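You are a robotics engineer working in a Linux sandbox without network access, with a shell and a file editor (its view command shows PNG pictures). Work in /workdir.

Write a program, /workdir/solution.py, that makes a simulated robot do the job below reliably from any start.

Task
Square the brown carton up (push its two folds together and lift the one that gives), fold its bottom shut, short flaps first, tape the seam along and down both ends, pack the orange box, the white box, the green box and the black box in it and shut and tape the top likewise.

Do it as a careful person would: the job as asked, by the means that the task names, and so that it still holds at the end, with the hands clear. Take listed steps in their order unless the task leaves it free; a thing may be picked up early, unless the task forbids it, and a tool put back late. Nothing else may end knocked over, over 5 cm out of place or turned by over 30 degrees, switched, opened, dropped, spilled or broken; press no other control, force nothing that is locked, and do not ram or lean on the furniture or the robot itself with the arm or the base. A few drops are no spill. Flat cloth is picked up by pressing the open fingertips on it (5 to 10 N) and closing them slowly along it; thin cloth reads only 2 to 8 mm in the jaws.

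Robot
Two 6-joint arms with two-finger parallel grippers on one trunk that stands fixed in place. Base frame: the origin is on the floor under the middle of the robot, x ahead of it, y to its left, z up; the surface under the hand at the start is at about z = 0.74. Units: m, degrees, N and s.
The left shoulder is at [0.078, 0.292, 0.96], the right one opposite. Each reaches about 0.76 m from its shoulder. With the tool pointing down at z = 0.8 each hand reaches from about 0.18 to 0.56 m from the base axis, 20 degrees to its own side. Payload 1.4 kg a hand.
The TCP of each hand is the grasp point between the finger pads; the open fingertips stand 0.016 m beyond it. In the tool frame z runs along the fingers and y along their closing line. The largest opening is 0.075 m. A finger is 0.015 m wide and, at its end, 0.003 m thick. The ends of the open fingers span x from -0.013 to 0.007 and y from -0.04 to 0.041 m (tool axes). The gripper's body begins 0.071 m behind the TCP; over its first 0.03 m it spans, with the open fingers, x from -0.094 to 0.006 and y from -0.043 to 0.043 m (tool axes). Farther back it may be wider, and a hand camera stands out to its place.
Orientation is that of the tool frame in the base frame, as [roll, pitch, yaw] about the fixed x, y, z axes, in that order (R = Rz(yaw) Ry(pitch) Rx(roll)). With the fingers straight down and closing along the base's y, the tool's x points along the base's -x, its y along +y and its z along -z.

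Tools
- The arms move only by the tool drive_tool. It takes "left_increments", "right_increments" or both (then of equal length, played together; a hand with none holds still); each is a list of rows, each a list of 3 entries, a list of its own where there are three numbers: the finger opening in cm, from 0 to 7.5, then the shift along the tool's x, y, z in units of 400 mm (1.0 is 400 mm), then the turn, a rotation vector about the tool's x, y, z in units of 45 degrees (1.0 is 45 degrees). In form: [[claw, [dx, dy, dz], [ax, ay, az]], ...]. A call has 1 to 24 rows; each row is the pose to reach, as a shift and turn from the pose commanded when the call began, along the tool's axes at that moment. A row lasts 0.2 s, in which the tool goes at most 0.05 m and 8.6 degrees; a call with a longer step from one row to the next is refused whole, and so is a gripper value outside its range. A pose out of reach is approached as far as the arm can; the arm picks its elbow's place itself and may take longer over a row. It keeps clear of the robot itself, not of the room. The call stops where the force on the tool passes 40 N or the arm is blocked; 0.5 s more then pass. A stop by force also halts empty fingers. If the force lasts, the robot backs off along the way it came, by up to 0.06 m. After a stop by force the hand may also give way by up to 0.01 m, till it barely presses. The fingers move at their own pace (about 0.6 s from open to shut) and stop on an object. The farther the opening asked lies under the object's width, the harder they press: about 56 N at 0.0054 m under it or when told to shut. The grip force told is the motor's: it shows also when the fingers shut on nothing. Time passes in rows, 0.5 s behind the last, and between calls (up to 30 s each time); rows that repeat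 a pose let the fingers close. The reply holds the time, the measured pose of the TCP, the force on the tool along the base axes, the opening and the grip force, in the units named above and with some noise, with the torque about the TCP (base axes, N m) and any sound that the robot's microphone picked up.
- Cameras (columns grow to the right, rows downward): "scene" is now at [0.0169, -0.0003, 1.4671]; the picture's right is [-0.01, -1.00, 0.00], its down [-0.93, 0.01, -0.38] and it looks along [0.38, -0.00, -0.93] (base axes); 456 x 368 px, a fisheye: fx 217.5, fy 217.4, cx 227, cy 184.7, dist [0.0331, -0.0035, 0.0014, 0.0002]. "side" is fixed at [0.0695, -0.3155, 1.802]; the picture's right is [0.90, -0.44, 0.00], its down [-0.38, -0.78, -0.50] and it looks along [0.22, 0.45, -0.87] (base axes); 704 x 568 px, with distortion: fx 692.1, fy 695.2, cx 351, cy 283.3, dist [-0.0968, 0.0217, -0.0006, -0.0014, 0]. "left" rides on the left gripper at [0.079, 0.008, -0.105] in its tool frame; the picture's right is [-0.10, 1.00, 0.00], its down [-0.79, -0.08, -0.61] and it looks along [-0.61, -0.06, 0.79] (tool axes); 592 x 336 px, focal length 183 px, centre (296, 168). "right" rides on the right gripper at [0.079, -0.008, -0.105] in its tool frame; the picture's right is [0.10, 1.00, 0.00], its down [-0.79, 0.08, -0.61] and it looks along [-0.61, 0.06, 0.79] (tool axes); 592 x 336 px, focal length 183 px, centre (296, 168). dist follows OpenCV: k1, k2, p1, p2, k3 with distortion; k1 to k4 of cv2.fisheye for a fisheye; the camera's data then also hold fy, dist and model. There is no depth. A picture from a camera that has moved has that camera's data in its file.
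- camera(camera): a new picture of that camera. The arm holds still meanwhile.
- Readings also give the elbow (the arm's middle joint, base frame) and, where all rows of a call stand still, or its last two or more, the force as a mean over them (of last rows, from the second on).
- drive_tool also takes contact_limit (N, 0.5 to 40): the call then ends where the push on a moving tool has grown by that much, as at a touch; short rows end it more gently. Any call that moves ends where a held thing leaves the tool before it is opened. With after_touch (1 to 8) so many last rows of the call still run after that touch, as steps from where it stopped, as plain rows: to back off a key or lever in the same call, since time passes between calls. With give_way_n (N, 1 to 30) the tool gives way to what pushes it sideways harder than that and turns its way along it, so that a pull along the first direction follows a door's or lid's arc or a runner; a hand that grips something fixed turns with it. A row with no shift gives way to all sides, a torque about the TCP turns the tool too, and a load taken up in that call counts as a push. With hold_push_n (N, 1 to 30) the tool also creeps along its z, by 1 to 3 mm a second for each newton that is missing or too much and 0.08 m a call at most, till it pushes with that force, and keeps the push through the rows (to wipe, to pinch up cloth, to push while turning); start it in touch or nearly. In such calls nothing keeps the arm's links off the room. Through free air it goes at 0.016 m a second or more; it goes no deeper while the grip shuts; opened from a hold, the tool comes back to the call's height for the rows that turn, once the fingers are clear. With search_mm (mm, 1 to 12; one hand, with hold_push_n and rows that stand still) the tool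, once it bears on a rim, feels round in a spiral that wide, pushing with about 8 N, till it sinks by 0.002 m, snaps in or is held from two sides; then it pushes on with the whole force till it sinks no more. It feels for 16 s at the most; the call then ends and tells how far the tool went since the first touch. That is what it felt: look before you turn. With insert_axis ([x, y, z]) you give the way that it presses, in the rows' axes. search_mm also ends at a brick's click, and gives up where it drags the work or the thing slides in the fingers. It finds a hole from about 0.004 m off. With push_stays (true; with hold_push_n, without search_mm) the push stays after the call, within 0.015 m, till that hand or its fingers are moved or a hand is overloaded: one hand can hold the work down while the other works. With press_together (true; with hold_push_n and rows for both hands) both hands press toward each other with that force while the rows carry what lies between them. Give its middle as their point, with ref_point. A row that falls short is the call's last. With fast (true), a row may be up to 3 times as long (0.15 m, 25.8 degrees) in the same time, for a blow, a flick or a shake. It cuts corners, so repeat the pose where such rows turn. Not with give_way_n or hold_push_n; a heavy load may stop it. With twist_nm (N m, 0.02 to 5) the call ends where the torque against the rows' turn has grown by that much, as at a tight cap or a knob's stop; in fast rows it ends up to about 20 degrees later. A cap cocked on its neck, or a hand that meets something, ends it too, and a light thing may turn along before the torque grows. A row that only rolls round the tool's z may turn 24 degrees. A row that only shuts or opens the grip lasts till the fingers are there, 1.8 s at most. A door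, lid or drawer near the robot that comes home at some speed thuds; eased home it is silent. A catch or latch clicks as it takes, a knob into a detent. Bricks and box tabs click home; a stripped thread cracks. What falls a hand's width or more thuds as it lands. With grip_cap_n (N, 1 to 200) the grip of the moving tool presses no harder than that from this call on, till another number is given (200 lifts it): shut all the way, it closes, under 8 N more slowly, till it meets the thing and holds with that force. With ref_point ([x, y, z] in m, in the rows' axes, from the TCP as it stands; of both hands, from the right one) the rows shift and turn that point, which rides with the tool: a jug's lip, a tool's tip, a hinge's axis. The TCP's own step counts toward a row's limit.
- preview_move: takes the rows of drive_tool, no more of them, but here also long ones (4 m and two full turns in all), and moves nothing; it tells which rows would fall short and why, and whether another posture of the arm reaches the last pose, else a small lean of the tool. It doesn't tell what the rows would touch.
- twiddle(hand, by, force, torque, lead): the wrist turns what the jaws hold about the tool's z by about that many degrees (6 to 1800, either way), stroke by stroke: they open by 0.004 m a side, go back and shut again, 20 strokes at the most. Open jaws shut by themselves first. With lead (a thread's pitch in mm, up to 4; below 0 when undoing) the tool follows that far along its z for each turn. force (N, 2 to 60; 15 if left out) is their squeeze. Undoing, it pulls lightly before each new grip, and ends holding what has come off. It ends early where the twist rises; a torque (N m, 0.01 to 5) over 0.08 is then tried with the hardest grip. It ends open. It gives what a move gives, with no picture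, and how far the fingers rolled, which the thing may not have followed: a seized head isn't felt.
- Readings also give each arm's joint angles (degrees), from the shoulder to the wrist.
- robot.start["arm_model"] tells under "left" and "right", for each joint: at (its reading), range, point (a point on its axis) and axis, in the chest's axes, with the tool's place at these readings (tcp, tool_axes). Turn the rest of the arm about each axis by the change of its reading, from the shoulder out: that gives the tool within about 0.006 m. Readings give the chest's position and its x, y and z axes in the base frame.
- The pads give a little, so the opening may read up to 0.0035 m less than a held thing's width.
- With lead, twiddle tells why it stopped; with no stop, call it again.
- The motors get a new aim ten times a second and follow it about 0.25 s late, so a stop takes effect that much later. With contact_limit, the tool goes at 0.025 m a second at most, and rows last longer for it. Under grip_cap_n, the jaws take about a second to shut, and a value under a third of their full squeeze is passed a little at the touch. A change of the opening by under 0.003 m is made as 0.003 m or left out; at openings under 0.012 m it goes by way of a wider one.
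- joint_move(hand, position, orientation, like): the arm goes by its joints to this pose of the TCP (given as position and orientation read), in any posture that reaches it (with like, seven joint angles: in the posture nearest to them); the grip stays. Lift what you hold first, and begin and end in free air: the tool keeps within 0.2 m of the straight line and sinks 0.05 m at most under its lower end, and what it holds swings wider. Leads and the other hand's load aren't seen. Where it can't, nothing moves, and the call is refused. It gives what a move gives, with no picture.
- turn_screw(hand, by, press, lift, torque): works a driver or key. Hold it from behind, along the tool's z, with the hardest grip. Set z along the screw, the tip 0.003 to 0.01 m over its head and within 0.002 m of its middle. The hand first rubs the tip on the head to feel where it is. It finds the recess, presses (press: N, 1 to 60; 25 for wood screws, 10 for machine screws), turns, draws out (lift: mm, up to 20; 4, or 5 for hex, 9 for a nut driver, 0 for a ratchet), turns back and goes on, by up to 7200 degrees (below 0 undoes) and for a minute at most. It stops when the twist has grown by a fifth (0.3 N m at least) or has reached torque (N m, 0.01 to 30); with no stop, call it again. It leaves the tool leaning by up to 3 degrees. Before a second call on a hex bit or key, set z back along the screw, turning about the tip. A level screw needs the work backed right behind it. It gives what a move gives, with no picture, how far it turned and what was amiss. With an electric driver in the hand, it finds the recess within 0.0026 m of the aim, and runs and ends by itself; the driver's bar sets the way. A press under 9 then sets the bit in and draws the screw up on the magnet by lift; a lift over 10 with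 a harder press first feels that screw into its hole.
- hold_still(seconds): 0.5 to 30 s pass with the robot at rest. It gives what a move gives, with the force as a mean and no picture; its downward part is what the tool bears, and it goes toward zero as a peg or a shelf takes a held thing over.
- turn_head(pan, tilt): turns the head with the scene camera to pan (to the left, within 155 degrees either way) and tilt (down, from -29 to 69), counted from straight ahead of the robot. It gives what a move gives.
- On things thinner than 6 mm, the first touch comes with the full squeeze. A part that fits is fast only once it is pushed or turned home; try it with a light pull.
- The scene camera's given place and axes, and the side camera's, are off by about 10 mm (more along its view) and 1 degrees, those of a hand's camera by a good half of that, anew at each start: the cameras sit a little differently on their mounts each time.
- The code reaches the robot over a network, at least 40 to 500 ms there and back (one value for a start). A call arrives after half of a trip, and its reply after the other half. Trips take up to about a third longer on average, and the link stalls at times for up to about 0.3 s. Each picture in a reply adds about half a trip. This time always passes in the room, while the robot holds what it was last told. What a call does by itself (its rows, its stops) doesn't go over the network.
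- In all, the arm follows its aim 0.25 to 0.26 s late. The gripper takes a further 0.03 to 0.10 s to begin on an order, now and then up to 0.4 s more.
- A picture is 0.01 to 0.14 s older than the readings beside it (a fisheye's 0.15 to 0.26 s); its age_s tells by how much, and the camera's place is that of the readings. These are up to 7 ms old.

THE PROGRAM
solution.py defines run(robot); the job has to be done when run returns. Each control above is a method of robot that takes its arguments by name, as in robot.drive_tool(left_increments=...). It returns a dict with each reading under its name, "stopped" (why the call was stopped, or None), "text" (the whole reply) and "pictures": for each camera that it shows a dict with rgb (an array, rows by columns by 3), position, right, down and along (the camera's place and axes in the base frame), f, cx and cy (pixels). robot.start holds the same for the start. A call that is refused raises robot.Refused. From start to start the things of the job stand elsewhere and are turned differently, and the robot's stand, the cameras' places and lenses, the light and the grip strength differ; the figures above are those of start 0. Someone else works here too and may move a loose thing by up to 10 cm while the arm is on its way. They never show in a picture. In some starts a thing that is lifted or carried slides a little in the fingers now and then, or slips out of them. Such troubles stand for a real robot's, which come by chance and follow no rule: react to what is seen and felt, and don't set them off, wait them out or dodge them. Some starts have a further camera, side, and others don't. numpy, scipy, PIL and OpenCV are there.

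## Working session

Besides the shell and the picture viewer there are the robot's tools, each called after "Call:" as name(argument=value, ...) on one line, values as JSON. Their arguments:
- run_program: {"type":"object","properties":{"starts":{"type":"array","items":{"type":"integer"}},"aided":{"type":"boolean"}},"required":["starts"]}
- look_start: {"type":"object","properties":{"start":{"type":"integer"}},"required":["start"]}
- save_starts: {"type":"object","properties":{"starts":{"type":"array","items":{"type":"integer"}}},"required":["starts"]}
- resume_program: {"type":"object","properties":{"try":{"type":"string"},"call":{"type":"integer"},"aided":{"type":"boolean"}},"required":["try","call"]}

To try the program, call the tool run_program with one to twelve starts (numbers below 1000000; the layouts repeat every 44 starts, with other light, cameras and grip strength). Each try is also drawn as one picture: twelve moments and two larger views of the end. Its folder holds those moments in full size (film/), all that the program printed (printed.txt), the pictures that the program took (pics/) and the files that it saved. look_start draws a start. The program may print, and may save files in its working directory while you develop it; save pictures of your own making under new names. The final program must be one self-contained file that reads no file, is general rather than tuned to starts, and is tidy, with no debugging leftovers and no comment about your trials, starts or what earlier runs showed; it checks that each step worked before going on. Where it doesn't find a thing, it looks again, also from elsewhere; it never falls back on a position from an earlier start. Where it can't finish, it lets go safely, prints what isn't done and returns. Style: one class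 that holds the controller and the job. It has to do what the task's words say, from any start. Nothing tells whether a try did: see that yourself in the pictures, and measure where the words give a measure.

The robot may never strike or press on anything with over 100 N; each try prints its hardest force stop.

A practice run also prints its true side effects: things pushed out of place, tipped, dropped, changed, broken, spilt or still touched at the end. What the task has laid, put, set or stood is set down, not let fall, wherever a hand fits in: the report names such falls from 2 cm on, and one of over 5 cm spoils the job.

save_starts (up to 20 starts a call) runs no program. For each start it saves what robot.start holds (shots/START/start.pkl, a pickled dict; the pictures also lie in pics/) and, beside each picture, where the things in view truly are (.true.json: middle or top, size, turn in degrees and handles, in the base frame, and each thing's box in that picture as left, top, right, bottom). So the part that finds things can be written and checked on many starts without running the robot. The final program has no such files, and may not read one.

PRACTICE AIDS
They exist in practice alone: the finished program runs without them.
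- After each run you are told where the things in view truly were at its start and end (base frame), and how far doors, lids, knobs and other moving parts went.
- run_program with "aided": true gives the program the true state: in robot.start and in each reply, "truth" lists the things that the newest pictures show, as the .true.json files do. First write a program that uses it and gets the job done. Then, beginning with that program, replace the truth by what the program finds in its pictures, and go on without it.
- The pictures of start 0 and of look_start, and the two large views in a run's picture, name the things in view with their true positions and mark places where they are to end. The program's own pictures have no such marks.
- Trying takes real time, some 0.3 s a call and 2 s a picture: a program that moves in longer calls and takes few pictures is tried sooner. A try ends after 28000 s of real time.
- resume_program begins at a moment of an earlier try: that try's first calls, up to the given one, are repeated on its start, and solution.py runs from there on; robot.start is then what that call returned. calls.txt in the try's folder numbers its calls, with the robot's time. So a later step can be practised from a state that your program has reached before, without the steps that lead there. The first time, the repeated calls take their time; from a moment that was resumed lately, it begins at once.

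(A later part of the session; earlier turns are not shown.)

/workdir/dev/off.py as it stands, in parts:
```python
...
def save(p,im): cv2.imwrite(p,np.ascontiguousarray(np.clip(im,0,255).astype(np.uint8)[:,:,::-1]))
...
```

View /tmp/tape0.png

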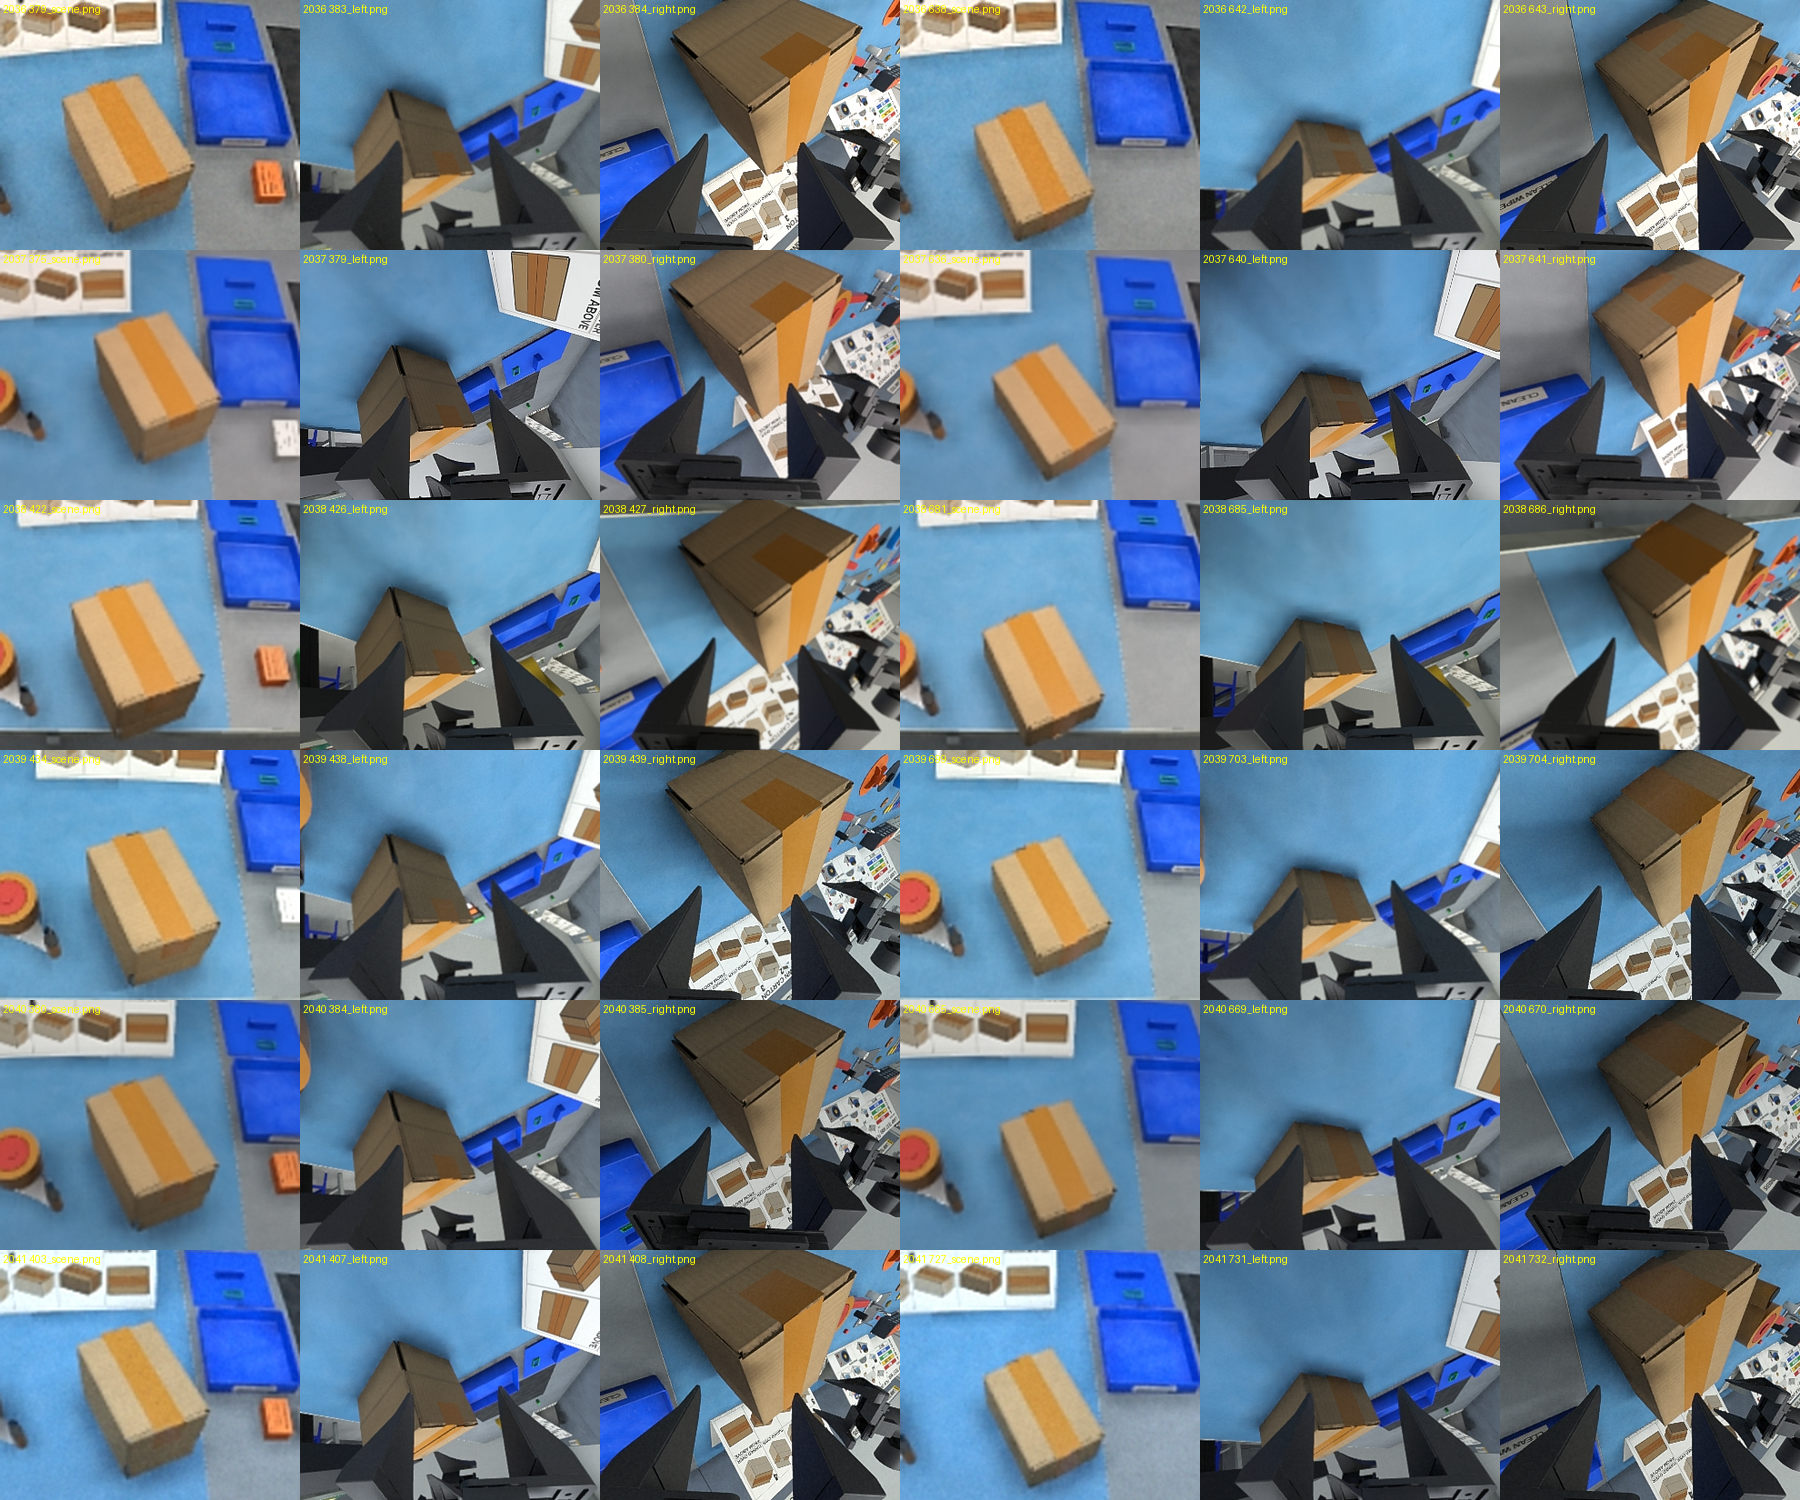

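View /tmp/tape1.png

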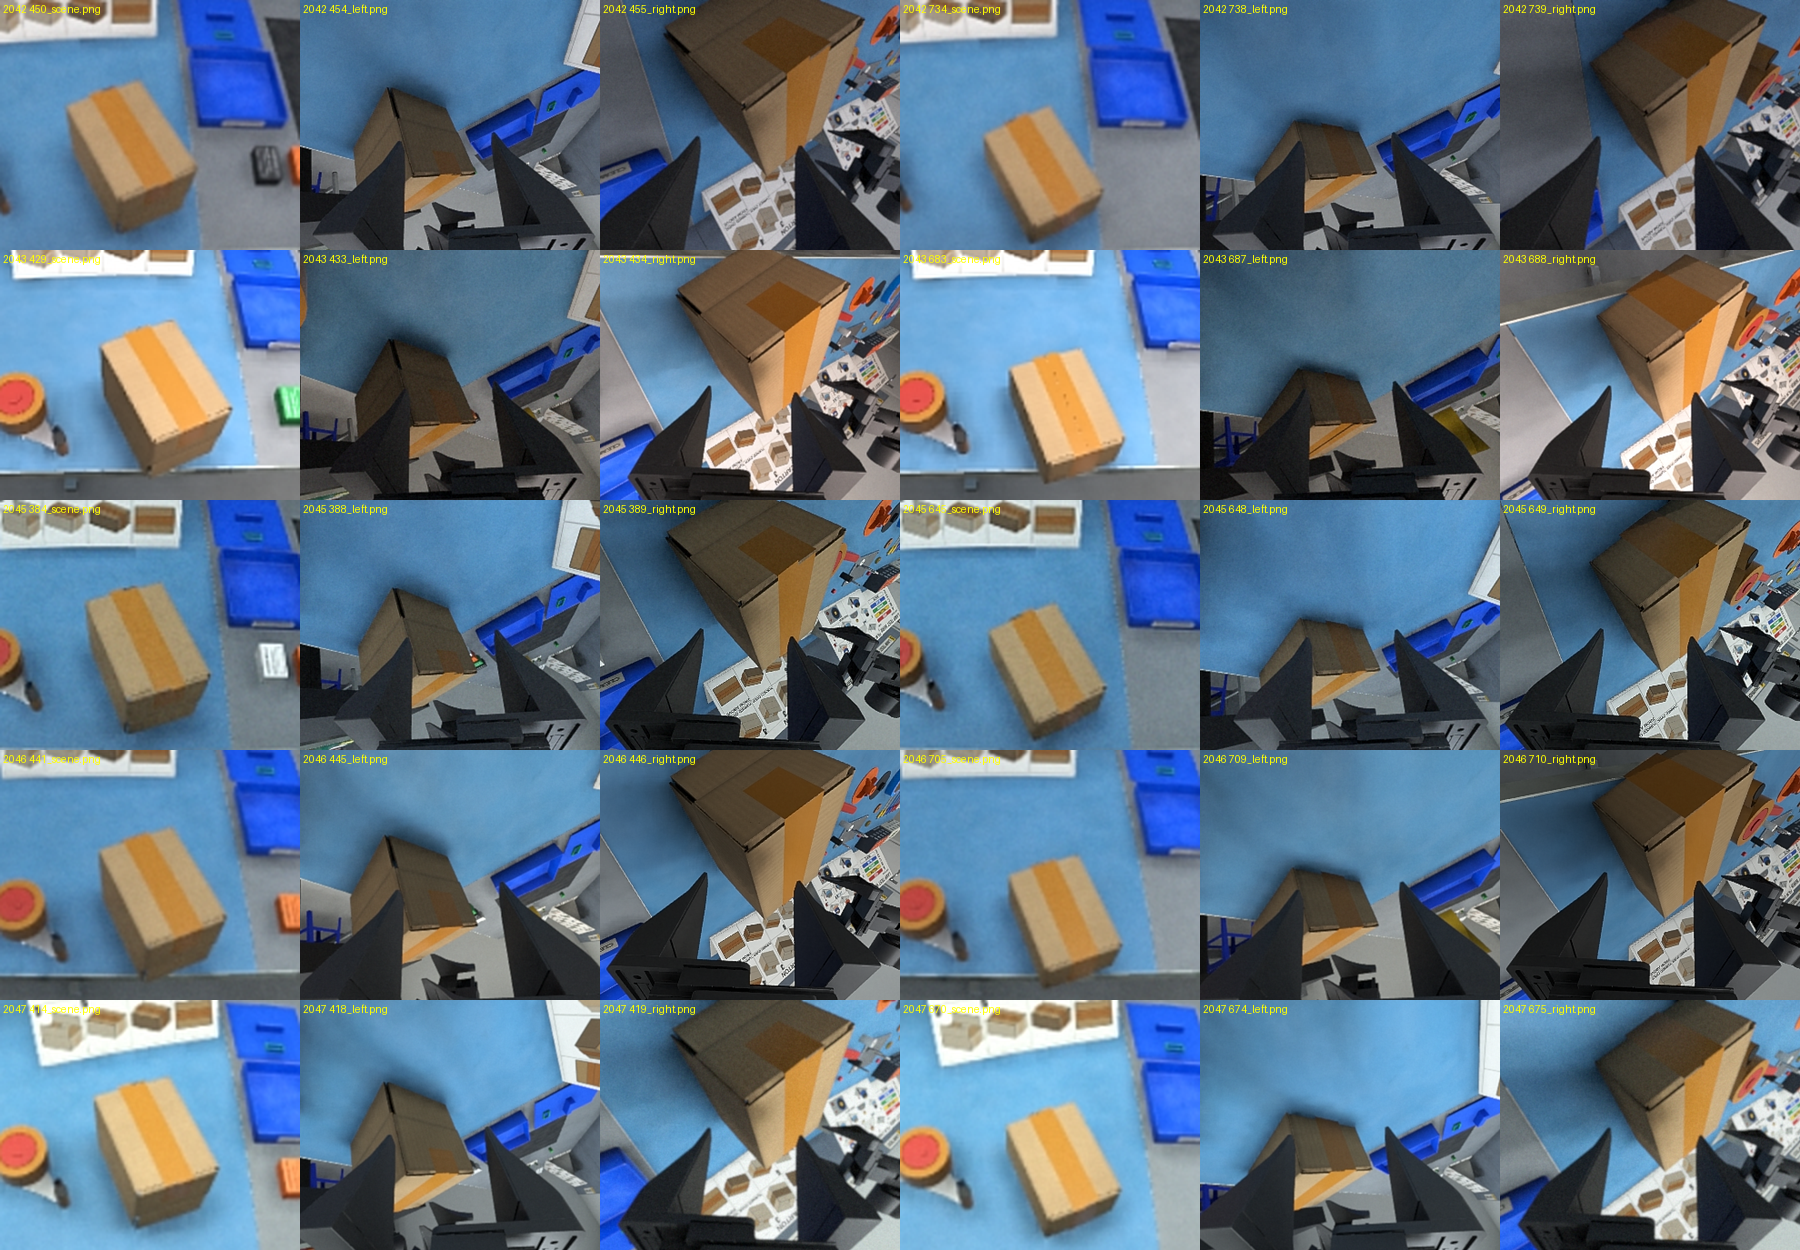

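```bash
cd /workdir; grep -h "FAILED" runs/*/log.txt | grep -i -v "cut [12]" | grep -i "left the\|slip\|no longer\|gone\|lost" | sed 's/^#[0-9]* //' | cut -c1-200 | awk -F'|' '{print $1 "|" $3}' | sort | uniq -c | sort -rn | head -30; echo; grep -l "carry_gun" runs/*/log.txt; grep -H "carry_gun" runs/*/log.txt | cut -c1-220; sed -n '/def gun_solids/,/^def [a-f]/p' src/a_geo.py | head -60; grep -n "^GUN\|^ROLLER" src/a_geo.py
```

```text
      3 FAILED white | play<play<move<stow_box<stow_box<load_box<pack_box
      3 FAILED orange | play<play<move<stow_box<stow_box<load_box<pack_box
      3 FAILED black | play<play<move<stow_box<stow_box<load_box<pack_box
      2 FAILED tape1 | play<play<move<tape_seam
      2 FAILED tape1 | play<play<move<carry_gun<tape_seam
      2 FAILED tape1 | play<play<move<carry_gun<put_gun_down<tape_seam
      2 FAILED tape1 | draw<draw<start_tape<start_tape<tape_seam
      1 FAILED white | play<play<swing<stow_box<stow_box<pack_box
      1 FAILED white | play<play<move<pick_box<pick_box<load_box<pack_box
      1 FAILED tape2 | play<play<move<carry_gun<tape_seam
      1 FAILED tape2 | draw<draw<draw_on_lid<start_tape<start_tape<tape_seam
      1 FAILED tape1 | play<play<swing<tape_seam
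      1 FAILED tape1 | play<play<swing<put_gun_down<tape_seam
      1 FAILED tape1 | play<play<swing<hand_over<hand_over<tape_seam
      1 FAILED tape1 | play<play<move<take_gun<tape_seam
      1 FAILED stood | play<play<move<stand_up
      1 FAILED orange | play<play<move<pick_box<pick_box<load_box<pack_box
      1 FAILED green | play<play<move<stow_box<stow_box<load_box<pack_box
      1 FAILED green | play<play<move<pick_box<pick_box<load_box<pack_box

runs/081_start38/log.txt
runs/081_start81/log.txt
runs/086_start92/log.txt
runs/090_start1022/log.txt
runs/090_start1024/log.txt
runs/093_start341/log.txt
runs/081_start38/log.txt:#444 FAILED tape1 | stopped in row 8 (left hand): the held thing left the tool; the commanded pose is now the  | play<play<move<carry_gun<tape_seam
runs/081_start81/log.txt:#376 FAILED tape1 | left hand out of reach, approached as far as the arm can | play<play<move<carry_gun<tape_seam
runs/081_start81/log.txt:#456 FAILED tape1 | left hand out of reach, approached as far as the arm can | play<play<move<carry_gun<tape_seam
runs/086_start92/log.txt:#332 FAILED tape1 | stopped in row 7 (left hand): the held thing left the tool; the commanded pose is now the  | play<play<move<carry_gun<put_gun_down<tape_seam
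runs/090_start1022/log.txt:#559 FAILED tape2 | stopped in row 4 (left hand): the held thing left the tool; the commanded pose is now the  | play<play<move<carry_gun<tape_seam
runs/090_start1024/log.txt:#320 FAILED tape1 | stopped in row 17 (left hand): the held thing left the tool; the commanded pose is now the | play<play<move<carry_gun<put_gun_down<tape_seam
runs/093_start341/log.txt:#317 FAILED tape1 | stopped in row 4 (left hand): the held thing left the tool; the commanded pose is now the  | play<play<move<carry_gun<tape_seam
def gun_solids(position, axes):
    """The red parts of the tape gun: its handle and the hub of its roll."""
    hub = np.array([vec(0.035, 0.008, 0.025) + rot(Z, angle) @ (0.0365 * X) for angle in range(0, 360, 24)])
    return [placed(solid, position, axes) for solid in (block((-0.152, -0.027, -0.015), (-0.024, -0.007, 0.014)), hub)]


def gun_lying(x, y, yaw):
    return gun_solids(vec(x, y, TABLE + GUN[2] / 2), rot(Z, yaw))


def gun_overturned(x, y, yaw):
    """The red parts that show when the gun lies on its roll, with the handle where gun_lying has it."""
    hub = np.array([vec(0.055, -0.042, 0.02) + rot(Z, angle) @ (0.0365 * X) for angle in range(204, 340, 22)])
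    return [placed(solid, vec(x, y, TABLE + GUN[2] / 2), rot(Z, yaw))
            for solid in (block((-0.132, -0.027, -0.022), (-0.036, -0.007, 0.004)), hub)]


def project(view, points):
    """Where points of the base frame lie in a picture."""
    local = (points - view['position']) @ view['axes']
    if view.get('model') == 'fisheye':
        radius = np.hypot(local[..., 0], local[..., 1]) + 1e-9
        angle = np.arctan2(radius, local[..., 2])
        scale = angle * np.polyval([*view['dist'][::-1], 1], angle ** 2) / radius
    else:
        scale = 1 / np.maximum(local[..., 2], 0.004)
    return local[..., :2] * scale[..., None] * (view['f'], view.get('fy', view['f'])) + (view['cx'], view['cy'])


def sample(image, pixels):
    pixels = pixels.astype(np.float32)
    return cv2.remap(image, pixels[..., 0], pixels[..., 1], cv2.INTER_LINEAR)


def is_colour(rgb, colour):
    logs = np.log(rgb + (40.0 if colour == 'black' else 3.0))
    values = (logs[..., 0] - logs[..., 1], logs[..., 1] - logs[..., 2], rgb.max(-1))
    return np.all([(low <= value) & (value <= high) for value, (low, high) in zip(values, COLOURS[colour])], axis=0)


def white_balance(rgb, rough):
    """The gains that take out a picture's exposure and colour cast by the look of the bench mat, or else rough ones."""
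    mat = rgb[is_colour(rgb * rough, 'mat')]
    return MAT / np.median(mat, axis=0) if len(mat) > 1500 else rough


def balanced(rgb, gains):
46:ROLLER, ROLLER_RADIUS = np.array([0.1415, -0.0505, 0.003]), 0.012
48:ROLLER_WAY = (LENGTH / 2 + CARD + ROLLER_RADIUS, HINGES[0] + CARD / 2 + ROLLER_RADIUS)
49:GUN = np.array([0.307, 0.125, 0.058])
50:GUN_MIDDLE, GUN_WEIGHT = np.array([0.03, 0, 0]), 4.5
```

```bash
cd /workdir; cat src/b_core.py | sed -n 1,292p
```

```text
class CartonPacker:
    """The controller and the job."""

    HEAD_TILT = 65
    LEAST_BEND = 32  # A straighter elbow makes the joints' friction read as a large force.
    PARKED = vec(-65, -10, 105, 70, 90, 0)
    REST_POSTURE = vec(0, 20, 100, 60, 90, 0)
    FINGER_ENDS = vec((0.004, -0.04, 0.015), (0.004, 0.04, 0.015))

    def __init__(self, robot):
        self.robot = robot
        self.reading = robot.start
        self.arm_errors = {hand: np.zeros(11) for hand in HANDS}
        self.mount_errors = {camera: np.zeros(6) for camera in (*HANDS, 'scene')}
        self.command = {hand: self.read_pose(hand) for hand in HANDS}
        self.aim = dict(self.command)
        self.claw = {hand: OPEN for hand in HANDS}
        self.burden = {hand: None for hand in HANDS}
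        self.gains, self.heard = {}, ''
        self.boxes, self.dropped, self.row, self.fixtures = {}, set(), [], []
        self.placard = self.gap = FAR_AWAY
        self.tote = self.flat = self.spot = self.shape = self.solids = self.skew = self.floor = None
        self.gun_shape = self.gun_place = self.gun_home = self.gun_hold = self.steer = self.press = self.taped = None

    # ---- Readings and motion. Poses are true ones: the arms' errors are taken out on the way. ----

    def read_pose(self, hand):
        return (np.array(self.reading[hand + '_position'], float),
                Rotation.from_euler('xyz', self.reading[hand + '_orientation'], degrees=True).as_matrix())

    def read_joints(self, hand):
        return inverse(hand, *self.read_pose(hand))[0]

    def true_pose(self, hand, q):
        return arm_with_errors(hand, q, self.arm_errors[hand])

    def pose(self, hand):
        return self.true_pose(hand, self.read_joints(hand))

    def tip(self, hand):
        position, axes = self.pose(hand)
        return position + axes @ TIP

    def force(self, hand):
        return np.array(self.reading.get(hand + '_mean force', self.reading[hand + '_contact_force']), float)

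    def opening(self, hand):
        return self.reading[hand + '_grip_width']

    def joints_for(self, hand, pose):
        """The joint readings at a pose, and the margin to the end of the arm's reach (negative beyond it)."""
        errors = self.arm_errors[hand]
        plumb = rot(X, errors[9]) @ rot(Y, errors[10])
        q, reach = inverse(hand, (pose[0] - errors[6:9] - arm_base(hand)) @ plumb + arm_base(hand), plumb.T @ pose[1])
        q = q - errors[:6]
        return q, min(reach / 2 - 1, *(q - RANGES[:, 0]), *(RANGES[:, 1] - q))

    def margin(self, hand, pose):
        return self.joints_for(hand, pose)[1]

    def reaching(self, hand, pose_for, axes, margin=6, most=48):
        """The pose_for(axes) whose axes are tilted away from the arm's base as little as its reach allows."""
        pivot = np.cross(unit((pose_for(axes)[0] - arm_base(hand)) * (1, 1, 0)), Z)
        poses = []
        for tilt in range(0, most + 1, 2):
            poses.append(pose_for(rot(pivot, tilt) @ axes))
            if self.margin(hand, poses[-1]) >= margin:
                break
        return max(poses, key=lambda pose: self.margin(hand, pose))

    def yielding(self, hand, q, force, point):
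        """How far the joints yield while the tool exerts a force at one of its points."""
        def place(q):
            return placed(point, *self.true_pose(hand, q))
        return YIELD * [(place(q + 0.01 * e) - place(q)) @ force / np.radians(0.01) for e in np.eye(6)]

    def pushing(self, hand, pose, force, point=TIP):
        """The aim that leaves the soft arm at a pose while it exerts a force."""
        q = self.joints_for(hand, (pose[0] + FLEX * force, pose[1]))[0]
        return self.true_pose(hand, q + self.yielding(hand, q, force, point))

    def poke(self, hand, point, axes, force=0 * Z, place=tip_at):
        """The aim for shut fingers that press with their tips at a point."""
        return (*self.reaching(hand, lambda axes: self.pushing(hand, place(point, axes), force), axes), 0)

    def joint_aim(self, hand, pose):
        """The joint angles to command for a pose, with the sag under what the hand carries made up for."""
        q = self.joints_for(hand, pose)[0]
        return q if self.burden[hand] is None else q + self.yielding(hand, q, *self.burden[hand])

    def move(self, left=(), right=(), step=0.04, hold=0, **options):
        """Leads the hands together through poses, each with an optional finger opening in cm as third entry.

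        A row covers at most step metres; hold repeats the last row.
        """
        ways = {hand: way if isinstance(way, list) else [way] for hand, way in zip(HANDS, (left, right)) if way}
        rows = {hand: [] for hand in ways}
        for i in range(max(map(len, ways.values()))):
            goals = {hand: way[min(i, len(way) - 1)] for hand, way in ways.items()}
            turns = {hand: turn_between(self.aim[hand][1], goals[hand][1]) for hand in ways}
            count = int(max(max(np.linalg.norm(goals[hand][0] - self.aim[hand][0]) / step,
                                np.linalg.norm(turns[hand]) / 7.5) for hand in ways) - 1e-3) + 1
            for hand, (position, axes, *claw) in goals.items():
                start, start_axes = self.aim[hand]
                self.claw[hand] = claw[0] if claw else self.claw[hand]
                for share in np.arange(1, count + 1) / count:
                    pose = start + (position - start) * share, start_axes @ turned(turns[hand] * share)
                    rows[hand].append((self.joint_aim(hand, pose), self.claw[hand]))
                self.aim[hand] = position, axes
        self.play({hand: rows[hand] + rows[hand][-1:] * hold for hand in rows}, **options)

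    def follow(self, stages, **options):
        """Moves through stages, each of which holds a pose for every hand that takes part."""
        self.move(**{hand: [stage[hand] for stage in stages] for hand in stages[0]}, **options)

    def swing(self, left=None, right=None, hold=0):
        """Takes the hands through free air to poses, with the joints turning evenly and no dip on the way."""
        rows = {}
        for hand, goal in zip(HANDS, (left, right)):
            if goal:
                start, end = inverse(hand, *self.command[hand])[0], self.joint_aim(hand, goal)
                floor = min(self.underside(hand, start), self.underside(hand, end))
                self.aim[hand], self.claw[hand] = goal[:2], goal[2] if len(goal) > 2 else self.claw[hand]
                rows[hand] = []
                for share in [*(0.5 - 0.5 * np.cos(np.linspace(0, np.pi, 8)[1:]))] + [1] * hold:
                    q = start + (end - start) * share
                    while self.underside(hand, q) < floor - 0.003:
                        q[1] -= 0.5
                    rows[hand].append((q, self.claw[hand]))
        self.play(rows)

    def underside(self, hand, q):
        return placed(np.concatenate(hand_solids(0.075)), *self.true_pose(hand, q))[:, 2].min()

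    def play(self, rows, **options):
        """Drives rows of (joint readings, finger opening), with rows put in between where a step is too long."""
        here = {hand: inverse(hand, *self.command[hand])[0] for hand in rows}
        poses = {hand: [] for hand in rows}
        for row in zip(*rows.values()):
            goals = {hand: np.clip(q, RANGES[:, 0] + 1, RANGES[:, 1] - 1) for hand, (q, _) in zip(rows, row)}
            for count in itertools.count(1):
                parts = {hand: [forward(hand, q) for q in np.linspace(here[hand], goals[hand], count + 1)]
                         for hand in rows}
                if all(np.linalg.norm(b[0] - a[0]) < 0.048 and np.linalg.norm(turn_between(a[1], b[1])) < 8.4
                       and np.abs(goals[hand] - here[hand]).max() < 11 * count
                       for hand, part in parts.items() for a, b in zip(part, part[1:])):
                    break
            for hand, (_, claw) in zip(rows, row):
                poses[hand] += [(*pose, claw) for pose in parts[hand][1:]]
            here = goals
        for first in range(0, max(map(len, poses.values())), 24):
            increments = {}
            for hand in rows:
                origin, axes = self.command[hand]
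                increments[hand + '_increments'] = [
                    [float(claw), list((position - origin) @ axes / 0.4), list(turn_between(axes, goal) / 45)]
                    for position, goal, claw in poses[hand][first:first + 24]]
                self.command[hand] = poses[hand][first:first + 24][-1][:2]
            self.reading = self.robot.drive_tool(**increments, **options)
            self.heard += str(self.reading.get('heard', ''))
            trouble = self.reading['stopped'] or next((key for key in self.reading if 'out of reach' in key), None)
            if trouble:
                self.command.update({hand: self.read_pose(hand) for hand in rows})
                self.aim.update({hand: self.pose(hand) for hand in rows})
                raise Stopped(trouble)

    def settle(self, left=None, right=None, tolerance=0.0012, tries=3):
        """Brings the hands to poses in free air, making up for what the joints' friction leaves short."""
        goals = {hand: goal for hand, goal in zip(HANDS, (left, right)) if goal}
        self.move(hold=1, **goals)
        for _ in range(tries):
            rows = {}
            for hand, goal in goals.items():
                if np.linalg.norm(self.pose(hand)[0] - goal[0]) > tolerance:
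                    short = self.joints_for(hand, goal)[0] - self.read_joints(hand)
                    rows[hand] = [(inverse(hand, *self.command[hand])[0] + 0.8 * short, self.claw[hand])] * 2
            if rows:
                self.play(rows)

    def shifted(self, hand, offset, *claw):
        return (self.aim[hand][0] + offset, self.aim[hand][1], *claw)

    def lower(self, hand, depth, force=4, step=0.003):
        """Lowers a hand step by step until something bears it; tells if that happened within a depth."""
        self.move(hold=2, **{hand: self.shifted(hand, -step * Z)})
        free = self.force(hand)[2]
        for _ in range(round(depth / step) - 1):
            self.move(hold=2, **{hand: self.shifted(hand, -step * Z)})
            if self.force(hand)[2] > free + force:
                return True
        return False

    def bear_down(self, hand, aim_for, force):
        """Finds the rise at which aim_for(rise) has a hand press down with some force."""
        rise = 0
        for _ in range(4):
            self.move(hold=2, **{hand: aim_for(rise)})
            excess = self.force(hand)[2] - force
            if abs(excess) < 3:
                break
            rise += excess / 3500
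        return rise

    def grip(self, hand, claw, rows=4, **options):
        self.move(**{hand: self.shifted(hand, 0 * Z, claw)}, hold=rows - 1, **options)

    def wait(self, seconds):
        self.reading = self.robot.hold_still(seconds=seconds)

    def park(self, *hands):
        """Swings hands out to the sides, where they hide nothing from the head."""
        self.swing(**{hand: self.true_pose(hand, self.PARKED) for hand in hands})

    def back_off(self, *hands):
        """Draws hands out of whatever they are at, up and a little apart, in short moves that may each be stopped."""
        for rise in (0, 0.03, 0.04, 0.05, 0.13):
            for hand in hands:
                position, axes = self.pose(hand)
                position = position + np.clip(1 - position[2], 0, rise) * Z + 0.15 * rise * SIDE[hand] * Y
                position -= 0.02 * axes[:, 2] * (rise == 0)
                pose = self.reaching(hand, lambda axes: tip_at(position + self.pose(hand)[1] @ TIP, axes), axes, 3, 16)
                self.aim[hand] = pose
                with contextlib.suppress(Stopped):
                    self.play({hand: [(np.clip(self.joint_aim(hand, pose), *(RANGES.T + [[3], [-3]])), self.claw[hand])]})
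        for hand in hands:
            self.realign(hand)

    def realign(self, hand):
        """Commands the pose that the rows count from outright, since a pose out of reach leaves it uncertain."""
        position, axes = self.command[hand]
        angles = Rotation.from_matrix(axes).as_euler('xyz', degrees=True)
        with contextlib.suppress(self.robot.Refused):
            self.reading = self.robot.joint_move(hand=hand, position=list(position), orientation=list(angles),
                                                 like=self.reading[hand + '_joint angles'])

    # ---- Pictures ----

    def robot_solids(self, camera):
        """The parts of the robot that can hide something from a camera."""
        solids = [block((0.1, y, 0.86), (0.16, y + 0.1, 0.9)) for y in np.arange(-0.4, 0.35, 0.1)]
        for hand in HANDS:
            parts = [placed(solid, *self.pose(hand)) for solid in hand_solids(self.opening(hand))]
            joints = [block(point - size, point + size)
                      for point, size in zip(links(hand, self.read_joints(hand))[0], (0.038, 0.038, 0.046, 0.04))]
            solids += parts[:3] if hand == camera else parts + [np.r_[a, b] for a, b in zip(joints, joints[1:])]
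        return solids

    def corrected(self, view, arm_errors, mount_errors):
        """A view with its camera moved from where it was reported to where the errors put it."""
        position, axes = view['reported']
        if view['camera'] in HANDS:
            read, read_axes = forward(view['camera'], view['joints'])
            true, true_axes = arm_with_errors(view['camera'], view['joints'], arm_errors)
            position, axes = true + true_axes @ read_axes.T @ (position - read), true_axes @ read_axes.T @ axes
        return dict(view, position=position + axes @ mount_errors[:3], axes=axes @ turned(mount_errors[3:]))

    def look(self, camera):
        """A new picture, with its camera's true pose and the mask of what the robot doesn't hide."""
        view = dict(self.robot.camera(camera=camera)['pictures'][camera], camera=camera)
        axes = Rotation.from_matrix(np.c_[view['right'], view['down'], view['along']]).as_matrix()
        if camera not in self.gains:
            self.gains[camera] = white_balance(view['rgb'], white_balance(view['rgb'], np.ones(3)))
        view.update(rgb=balanced(view['rgb'], white_balance(view['rgb'], self.gains[camera])),
                    reported=(np.array(view['position'], float), axes), barred=[self.placard],
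                    joints=self.read_joints(camera) if camera in HANDS else None,
                    doubt=1e-4 if self.mount_errors[camera].any() else 0.02)
        view = self.corrected(view, self.arm_errors.get(camera), self.mount_errors[camera])
        view['clear'] = unhidden(view, self.robot_solids(camera))
        return view

    def viewpoints(self):
        """Pictures of the bench from one place after another, for as long as more are asked for."""
        yield self.look('scene')
        for pan in (-20, 20):
            self.robot.turn_head(pan=pan, tilt=58)
            view = self.look('scene')
            self.robot.turn_head(pan=0, tilt=self.HEAD_TILT)
            yield view
        for hand, side in SIDE.items():
            if self.burden[hand] is None:
                self.swing(hold=2, **{hand: (vec(0.32, 0.2 * side, 1.01), facing(hand, 0, 16, -25 * side), OPEN)})
                view = self.look(hand)
                self.park(hand)
                yield view

    def seek(self, name, find):
        """What find(view) makes of the first picture in which it finds its thing."""
        for view in self.viewpoints():
            if (found := find(view)) is not None:
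                return found
        raise Failure(f'the {name} was not found')
```

```bash
cd /workdir; cat src/c_calib.py | sed -n 1,140p; grep -n "^def locate" -A42 src/a_geo.py; grep -n "^def fit_outline" -A36 src/a_geo.py; python3 - <<'EOF'
from PIL import Image
d='/workdir/runs/103_start2044/pics/'
W=Image.new('RGB',(1800,700))
W.paste(Image.open(d+'390_scene.png').crop((150,140,270,260)).resize((600,600),Image.LANCZOS),(0,0))
W.paste(Image.open(d+'398_left.png').crop((0,0,360,200)).resize((630,350),Image.LANCZOS),(600,0))
W.paste(Image.open(d+'401_right.png').crop((280,0,592,200)).resize((546,350),Image.LANCZOS),(600,350))
W.paste(Image.open(d+'506_left.png').resize((570,323),Image.LANCZOS),(1230,0))
W.paste(Image.open(d+'509_left.png').resize((570,323),Image.LANCZOS),(1230,350))
W.save('/tmp/m.png')
EOF
```

```text
    # ---- Calibration on the flat carton ----

    def find_flat(self):
        self.flat = self.seek_carton('flat carton', [lying], ((0.38, 0.03, 0), 0.26, 60))
        return self.flat

    def survey(self, hand, centre):
        """Pictures of a spot from one hand, in postures that differ in every joint."""
        views = []
        heading = bearing(centre - arm_base(hand))
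        for lean, tilt, roll in ((30, 25, 40), (30, 25, -45), (10, 36, -60), (0, 14, 0), (-12, 25, -20),
                                 (0, 30, 70), (15, 38, 20)):
            axes = facing(hand, lean, tilt, heading, roll)
            position = centre + 0.02 * axes[:, 0]
            position += axes[:, 2] * (0.94 - position[2]) / axes[2, 2]
            position += max(0.165 - placed(hand_points(0.075), position, axes)[:, 0].min(), 0) * X
            if self.margin(hand, (position, axes)) > 2:
                with contextlib.suppress(Stopped):
                    self.swing(hold=3, **{hand: (position, axes)})
                views.append(self.look(hand))
        self.park(hand)
        return views

    def fingertips(self, view, mount_errors):
        """Where the ends of the open fingers should be in a picture from their hand."""
        ends = placed(self.FINGER_ENDS, *forward(view['camera'], view['joints']))
        return project(self.corrected(view, np.zeros(11), mount_errors), ends)

    def find_fingertips(self, views):
        """Where one hand's pictures show the ends of its open fingers, which are dark in all of them."""
        brightest = np.max([view['rgb'].max(-1) for view in views], axis=0)
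        found = []
        for column, row in self.fingertips(views[0], np.zeros(6)):
            columns, rows = np.meshgrid(np.arange(-22, 22, 0.25) + column, np.arange(-20, 30, 0.25) + row)
            patch = sample(brightest, np.dstack([columns, rows]))
            dark = patch < (np.percentile(patch, 3) + np.percentile(patch, 65)) / 2
            labels = cv2.connectedComponents(dark.astype(np.uint8))[1]
            finger = labels == np.bincount(labels[dark]).argmax()
            end = np.argsort(rows[finger], kind='stable')[:200]
            found.append((columns[finger][end].mean(), rows[finger][end].mean()))
        return np.array(found)

    def fit_errors(self, views, flat):
        """Finds the errors of both arms and all cameras from pictures of the flat carton."""
        own = {hand: [view for view in views if view['camera'] == hand] for hand in HANDS}
        tips = {hand: self.find_fingertips(own[hand]) for hand in HANDS}

        def unpack(x):
            arms, mounts = {}, {'scene': x[3:9]}
            for hand, part in zip(HANDS, np.split(x[9:], 2)):
                # An arm's errors are known to cancel, more or less, at the tool in its resting posture.
                arms[hand], mounts[hand] = part[:11].copy(), part[11:]
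                arms[hand][6:9] += (forward(hand, self.REST_POSTURE)[0] + part[6:9]
                                    - arm_with_errors(hand, self.REST_POSTURE, part)[0])
            return arms, mounts

        def build(x):
            arms, mounts = unpack(x)
            return lying(*x[:3]), [self.corrected(v, arms.get(v['camera']), mounts[v['camera']]) for v in views]

        def tip_misses(x):
            return np.ravel([self.fingertips(own[hand][0], unpack(x)[1][hand]) - tips[hand] for hand in HANDS]) / 0.6

        camera_spread = (0.004, 0.004, 0.008, 0.6, 0.6, 0.6)
        arm_spread = (0.6, 0.6, 0.6, 5, 1.5, 1.5, 0.005, 0.005, 0.005, 1, 1, *camera_spread)
        spread = (0.02, 0.02, 2, *np.multiply(camera_spread, 2), *arm_spread, *arm_spread)
        x, counts = fit_outline(build, np.r_[flat, np.zeros(40)], spread, 'brown', (30, 16, 8, 4, 2.5, 2), tip_misses)
        if counts[:, 1].sum() < 0.6 * counts[:, 0].sum():
            raise Failure('the pictures of the flat carton do not agree')
        self.arm_errors, self.mount_errors = unpack(x)

    def calibrate(self):
        """Works out the errors of the arms and cameras from pictures of the flat carton."""
        self.robot.turn_head(pan=0, tilt=self.HEAD_TILT)
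        self.park(*HANDS)
        flat = self.find_flat()
        views = [view for hand in HANDS for view in self.survey(hand, vec(*flat[:2], TABLE))]
        if np.any(np.abs(self.find_flat() - flat) > (0.002, 0.002, 1)):
            raise Failure('the flat carton was moved')
        self.fit_errors([self.look('scene')] + views, flat)

481:def locate(view, shape, colour, guess, reach, turn, core=slice(None)):
482-    """A coarse search within some reach and turn of a guess, and then a fine one."""
483-    guess = search(view, shape, colour, guess, reach, guess[2] + np.arange(-turn, turn + 1, 10), 0.004, core)[0]
484-    return search(view, shape, colour, guess, 0.015, guess[2] + np.arange(-14, 15, 2), 0.0015, core)
485-
486-
487-def without_stretches(view, colour, guess, reach):
488-    """A picture in which the stretches of a colour that are too wide to be a box count as hidden."""
489-    pixels = project(view, level_grid(*guess[:2], TABLE, int(reach / 0.004) + 50, 0.004))
490-    tinted = is_colour(sample(view['rgb'], pixels), colour).astype(np.uint8)
491-    clear = view['clear'].copy()
492-    for border in cv2.findContours(cv2.morphologyEx(tinted, cv2.MORPH_OPEN, np.ones((31, 31))), cv2.RETR_EXTERNAL,
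493-                                   cv2.CHAIN_APPROX_NONE)[0]:
494-        cv2.fillPoly(clear, [np.rint(pixels[border[:, 0, 1], border[:, 0, 0]]).astype(np.int32)], 0)
495-    return dict(view, clear=clear)
496-
497-
498-def fit_box(view, colour, guess, reach, turn, size=BOX):
499-    """The (x, y, yaw) of a box within some reach and turn of a guess, and a score.
500-
501-    The print is filtered out first. The white box stands out by its top only. Several exposures are tried:
502-    black has to be parted from its shadow, orange pales in bright light, and white takes on the light's colour.
503-    """
504-    def around_guess(height, cell):
505-        return sample(plain, project(view, level_grid(*guess[:2], height, 10, cell))) + 1
506-    shape = functools.partial(box_solids, base=guess[3], size=size)
507-    plain = cv2.morphologyEx(view['rgb'], cv2.MORPH_CLOSE if colour == 'white' else cv2.MORPH_OPEN,
508-                             np.ones((7, 7) if view['camera'] in HANDS else (3, 3)))
509-    gains = {'black': (min(132 / np.percentile(around_guess(TABLE, 0.01)[..., 1], 70), 1.1), 1, 1.25, 1.5),
510-             'orange': np.float32([(1, 1, 1), (1.08, 1, 1), (1.16, 1, 1)])}
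511-    if view['camera'] in HANDS:
512-        gains['white'] = 1, 0.85, 1.2, 215 / np.median(around_guess(guess[3] + size[2], 0.0015), axis=(0, 1))
513-    else:
514-        view = without_stretches(dict(view, rgb=plain), colour, guess, reach)
515-    views = [dict(view, rgb=plain * gain) for gain in gains.get(colour, (1,))]
516-    cores = [slice(1)] * (colour == 'white') + [slice(2)] * (colour != 'white' or size is not BOX)
517-    rough, score, view, core = max(((*locate(view, shape, colour, guess, reach, turn, core), view, core)
518-                                    for view in views for core in cores), key=lambda found: found[1])
519-    return fit_outline(lambda x: (shape(*x)[core], [view]), rough, (0.01, 0.01, 20), colour, (3, 2, 2, 1.5))[0], score
520-
521-
522-def fit_carton(view, shape, guess, reach, turn):
523-    """The (x, y, yaw, skew) near a guess of the carton whose solids are shape(x, y, yaw, skew), and a score up to 1.
389:def fit_outline(build, start, spread, colour, reaches, extra=lambda x: ()):
390-    """Fits the parameters of build(x) -> (solids, views) so that the silhouettes lie on the pictures' edges.
391-
392-    Spread is how far each parameter may be off its start; extra(x) gives further, weighted residuals.
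393-    Returns the parameters and, for each view, its number of silhouette points and of those on an edge.
394-    """
395-    start, spread = np.asarray(start, float), np.asarray(spread, float)
396-    change = np.zeros(len(start))
397-    for reach in reaches:
398-        solids, views = build(start + change * spread)
399-        marks, counts = [], []
400-        for view in views:
401-            weights, normals = outline(view, solids)
402-            pixels = project(view, weights @ np.concatenate(solids))
403-            offsets = find_edges(view, pixels, normals, colour, reach) if len(pixels) else np.zeros(0)
404-            found = ~np.isnan(offsets)
405-            marks.append((weights[found], normals[found], (pixels + normals * offsets[:, None])[found]))
406-            counts.append((len(offsets), np.sum(np.abs(offsets[found]) < 1.2)))
407-
408-        def misses(change):
409-            x = start + change * spread
410-            solids, views = build(x)
411-            corners = np.concatenate(solids)
412-            return np.concatenate([np.sum((project(view, weights @ corners) - edges) * normals, axis=1)
413-                                   for view, (weights, normals, edges) in zip(views, marks)] + [extra(x)])
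414-
415-        miss = misses(change)
416-        slopes = np.array([(misses(change + 0.01 * e) - miss) / 0.01 for e in np.eye(len(start))]).T
417-        step, edge_count = np.zeros(len(start)), sum(len(mark[0]) for mark in marks)
418-        for tolerance in np.geomspace(reach, max(0.5, reach / 8), 5):
419-            trust = 0.5 / (1 + ((miss + slopes @ step) / tolerance) ** 2)
420-            trust[edge_count:] = 1
421-            step = -np.linalg.solve(slopes.T * trust @ slopes + np.eye(len(start)), slopes.T * trust @ miss + change)
422-        change += step
423-    return start + change * spread, np.array(counts)
424-
425-
```

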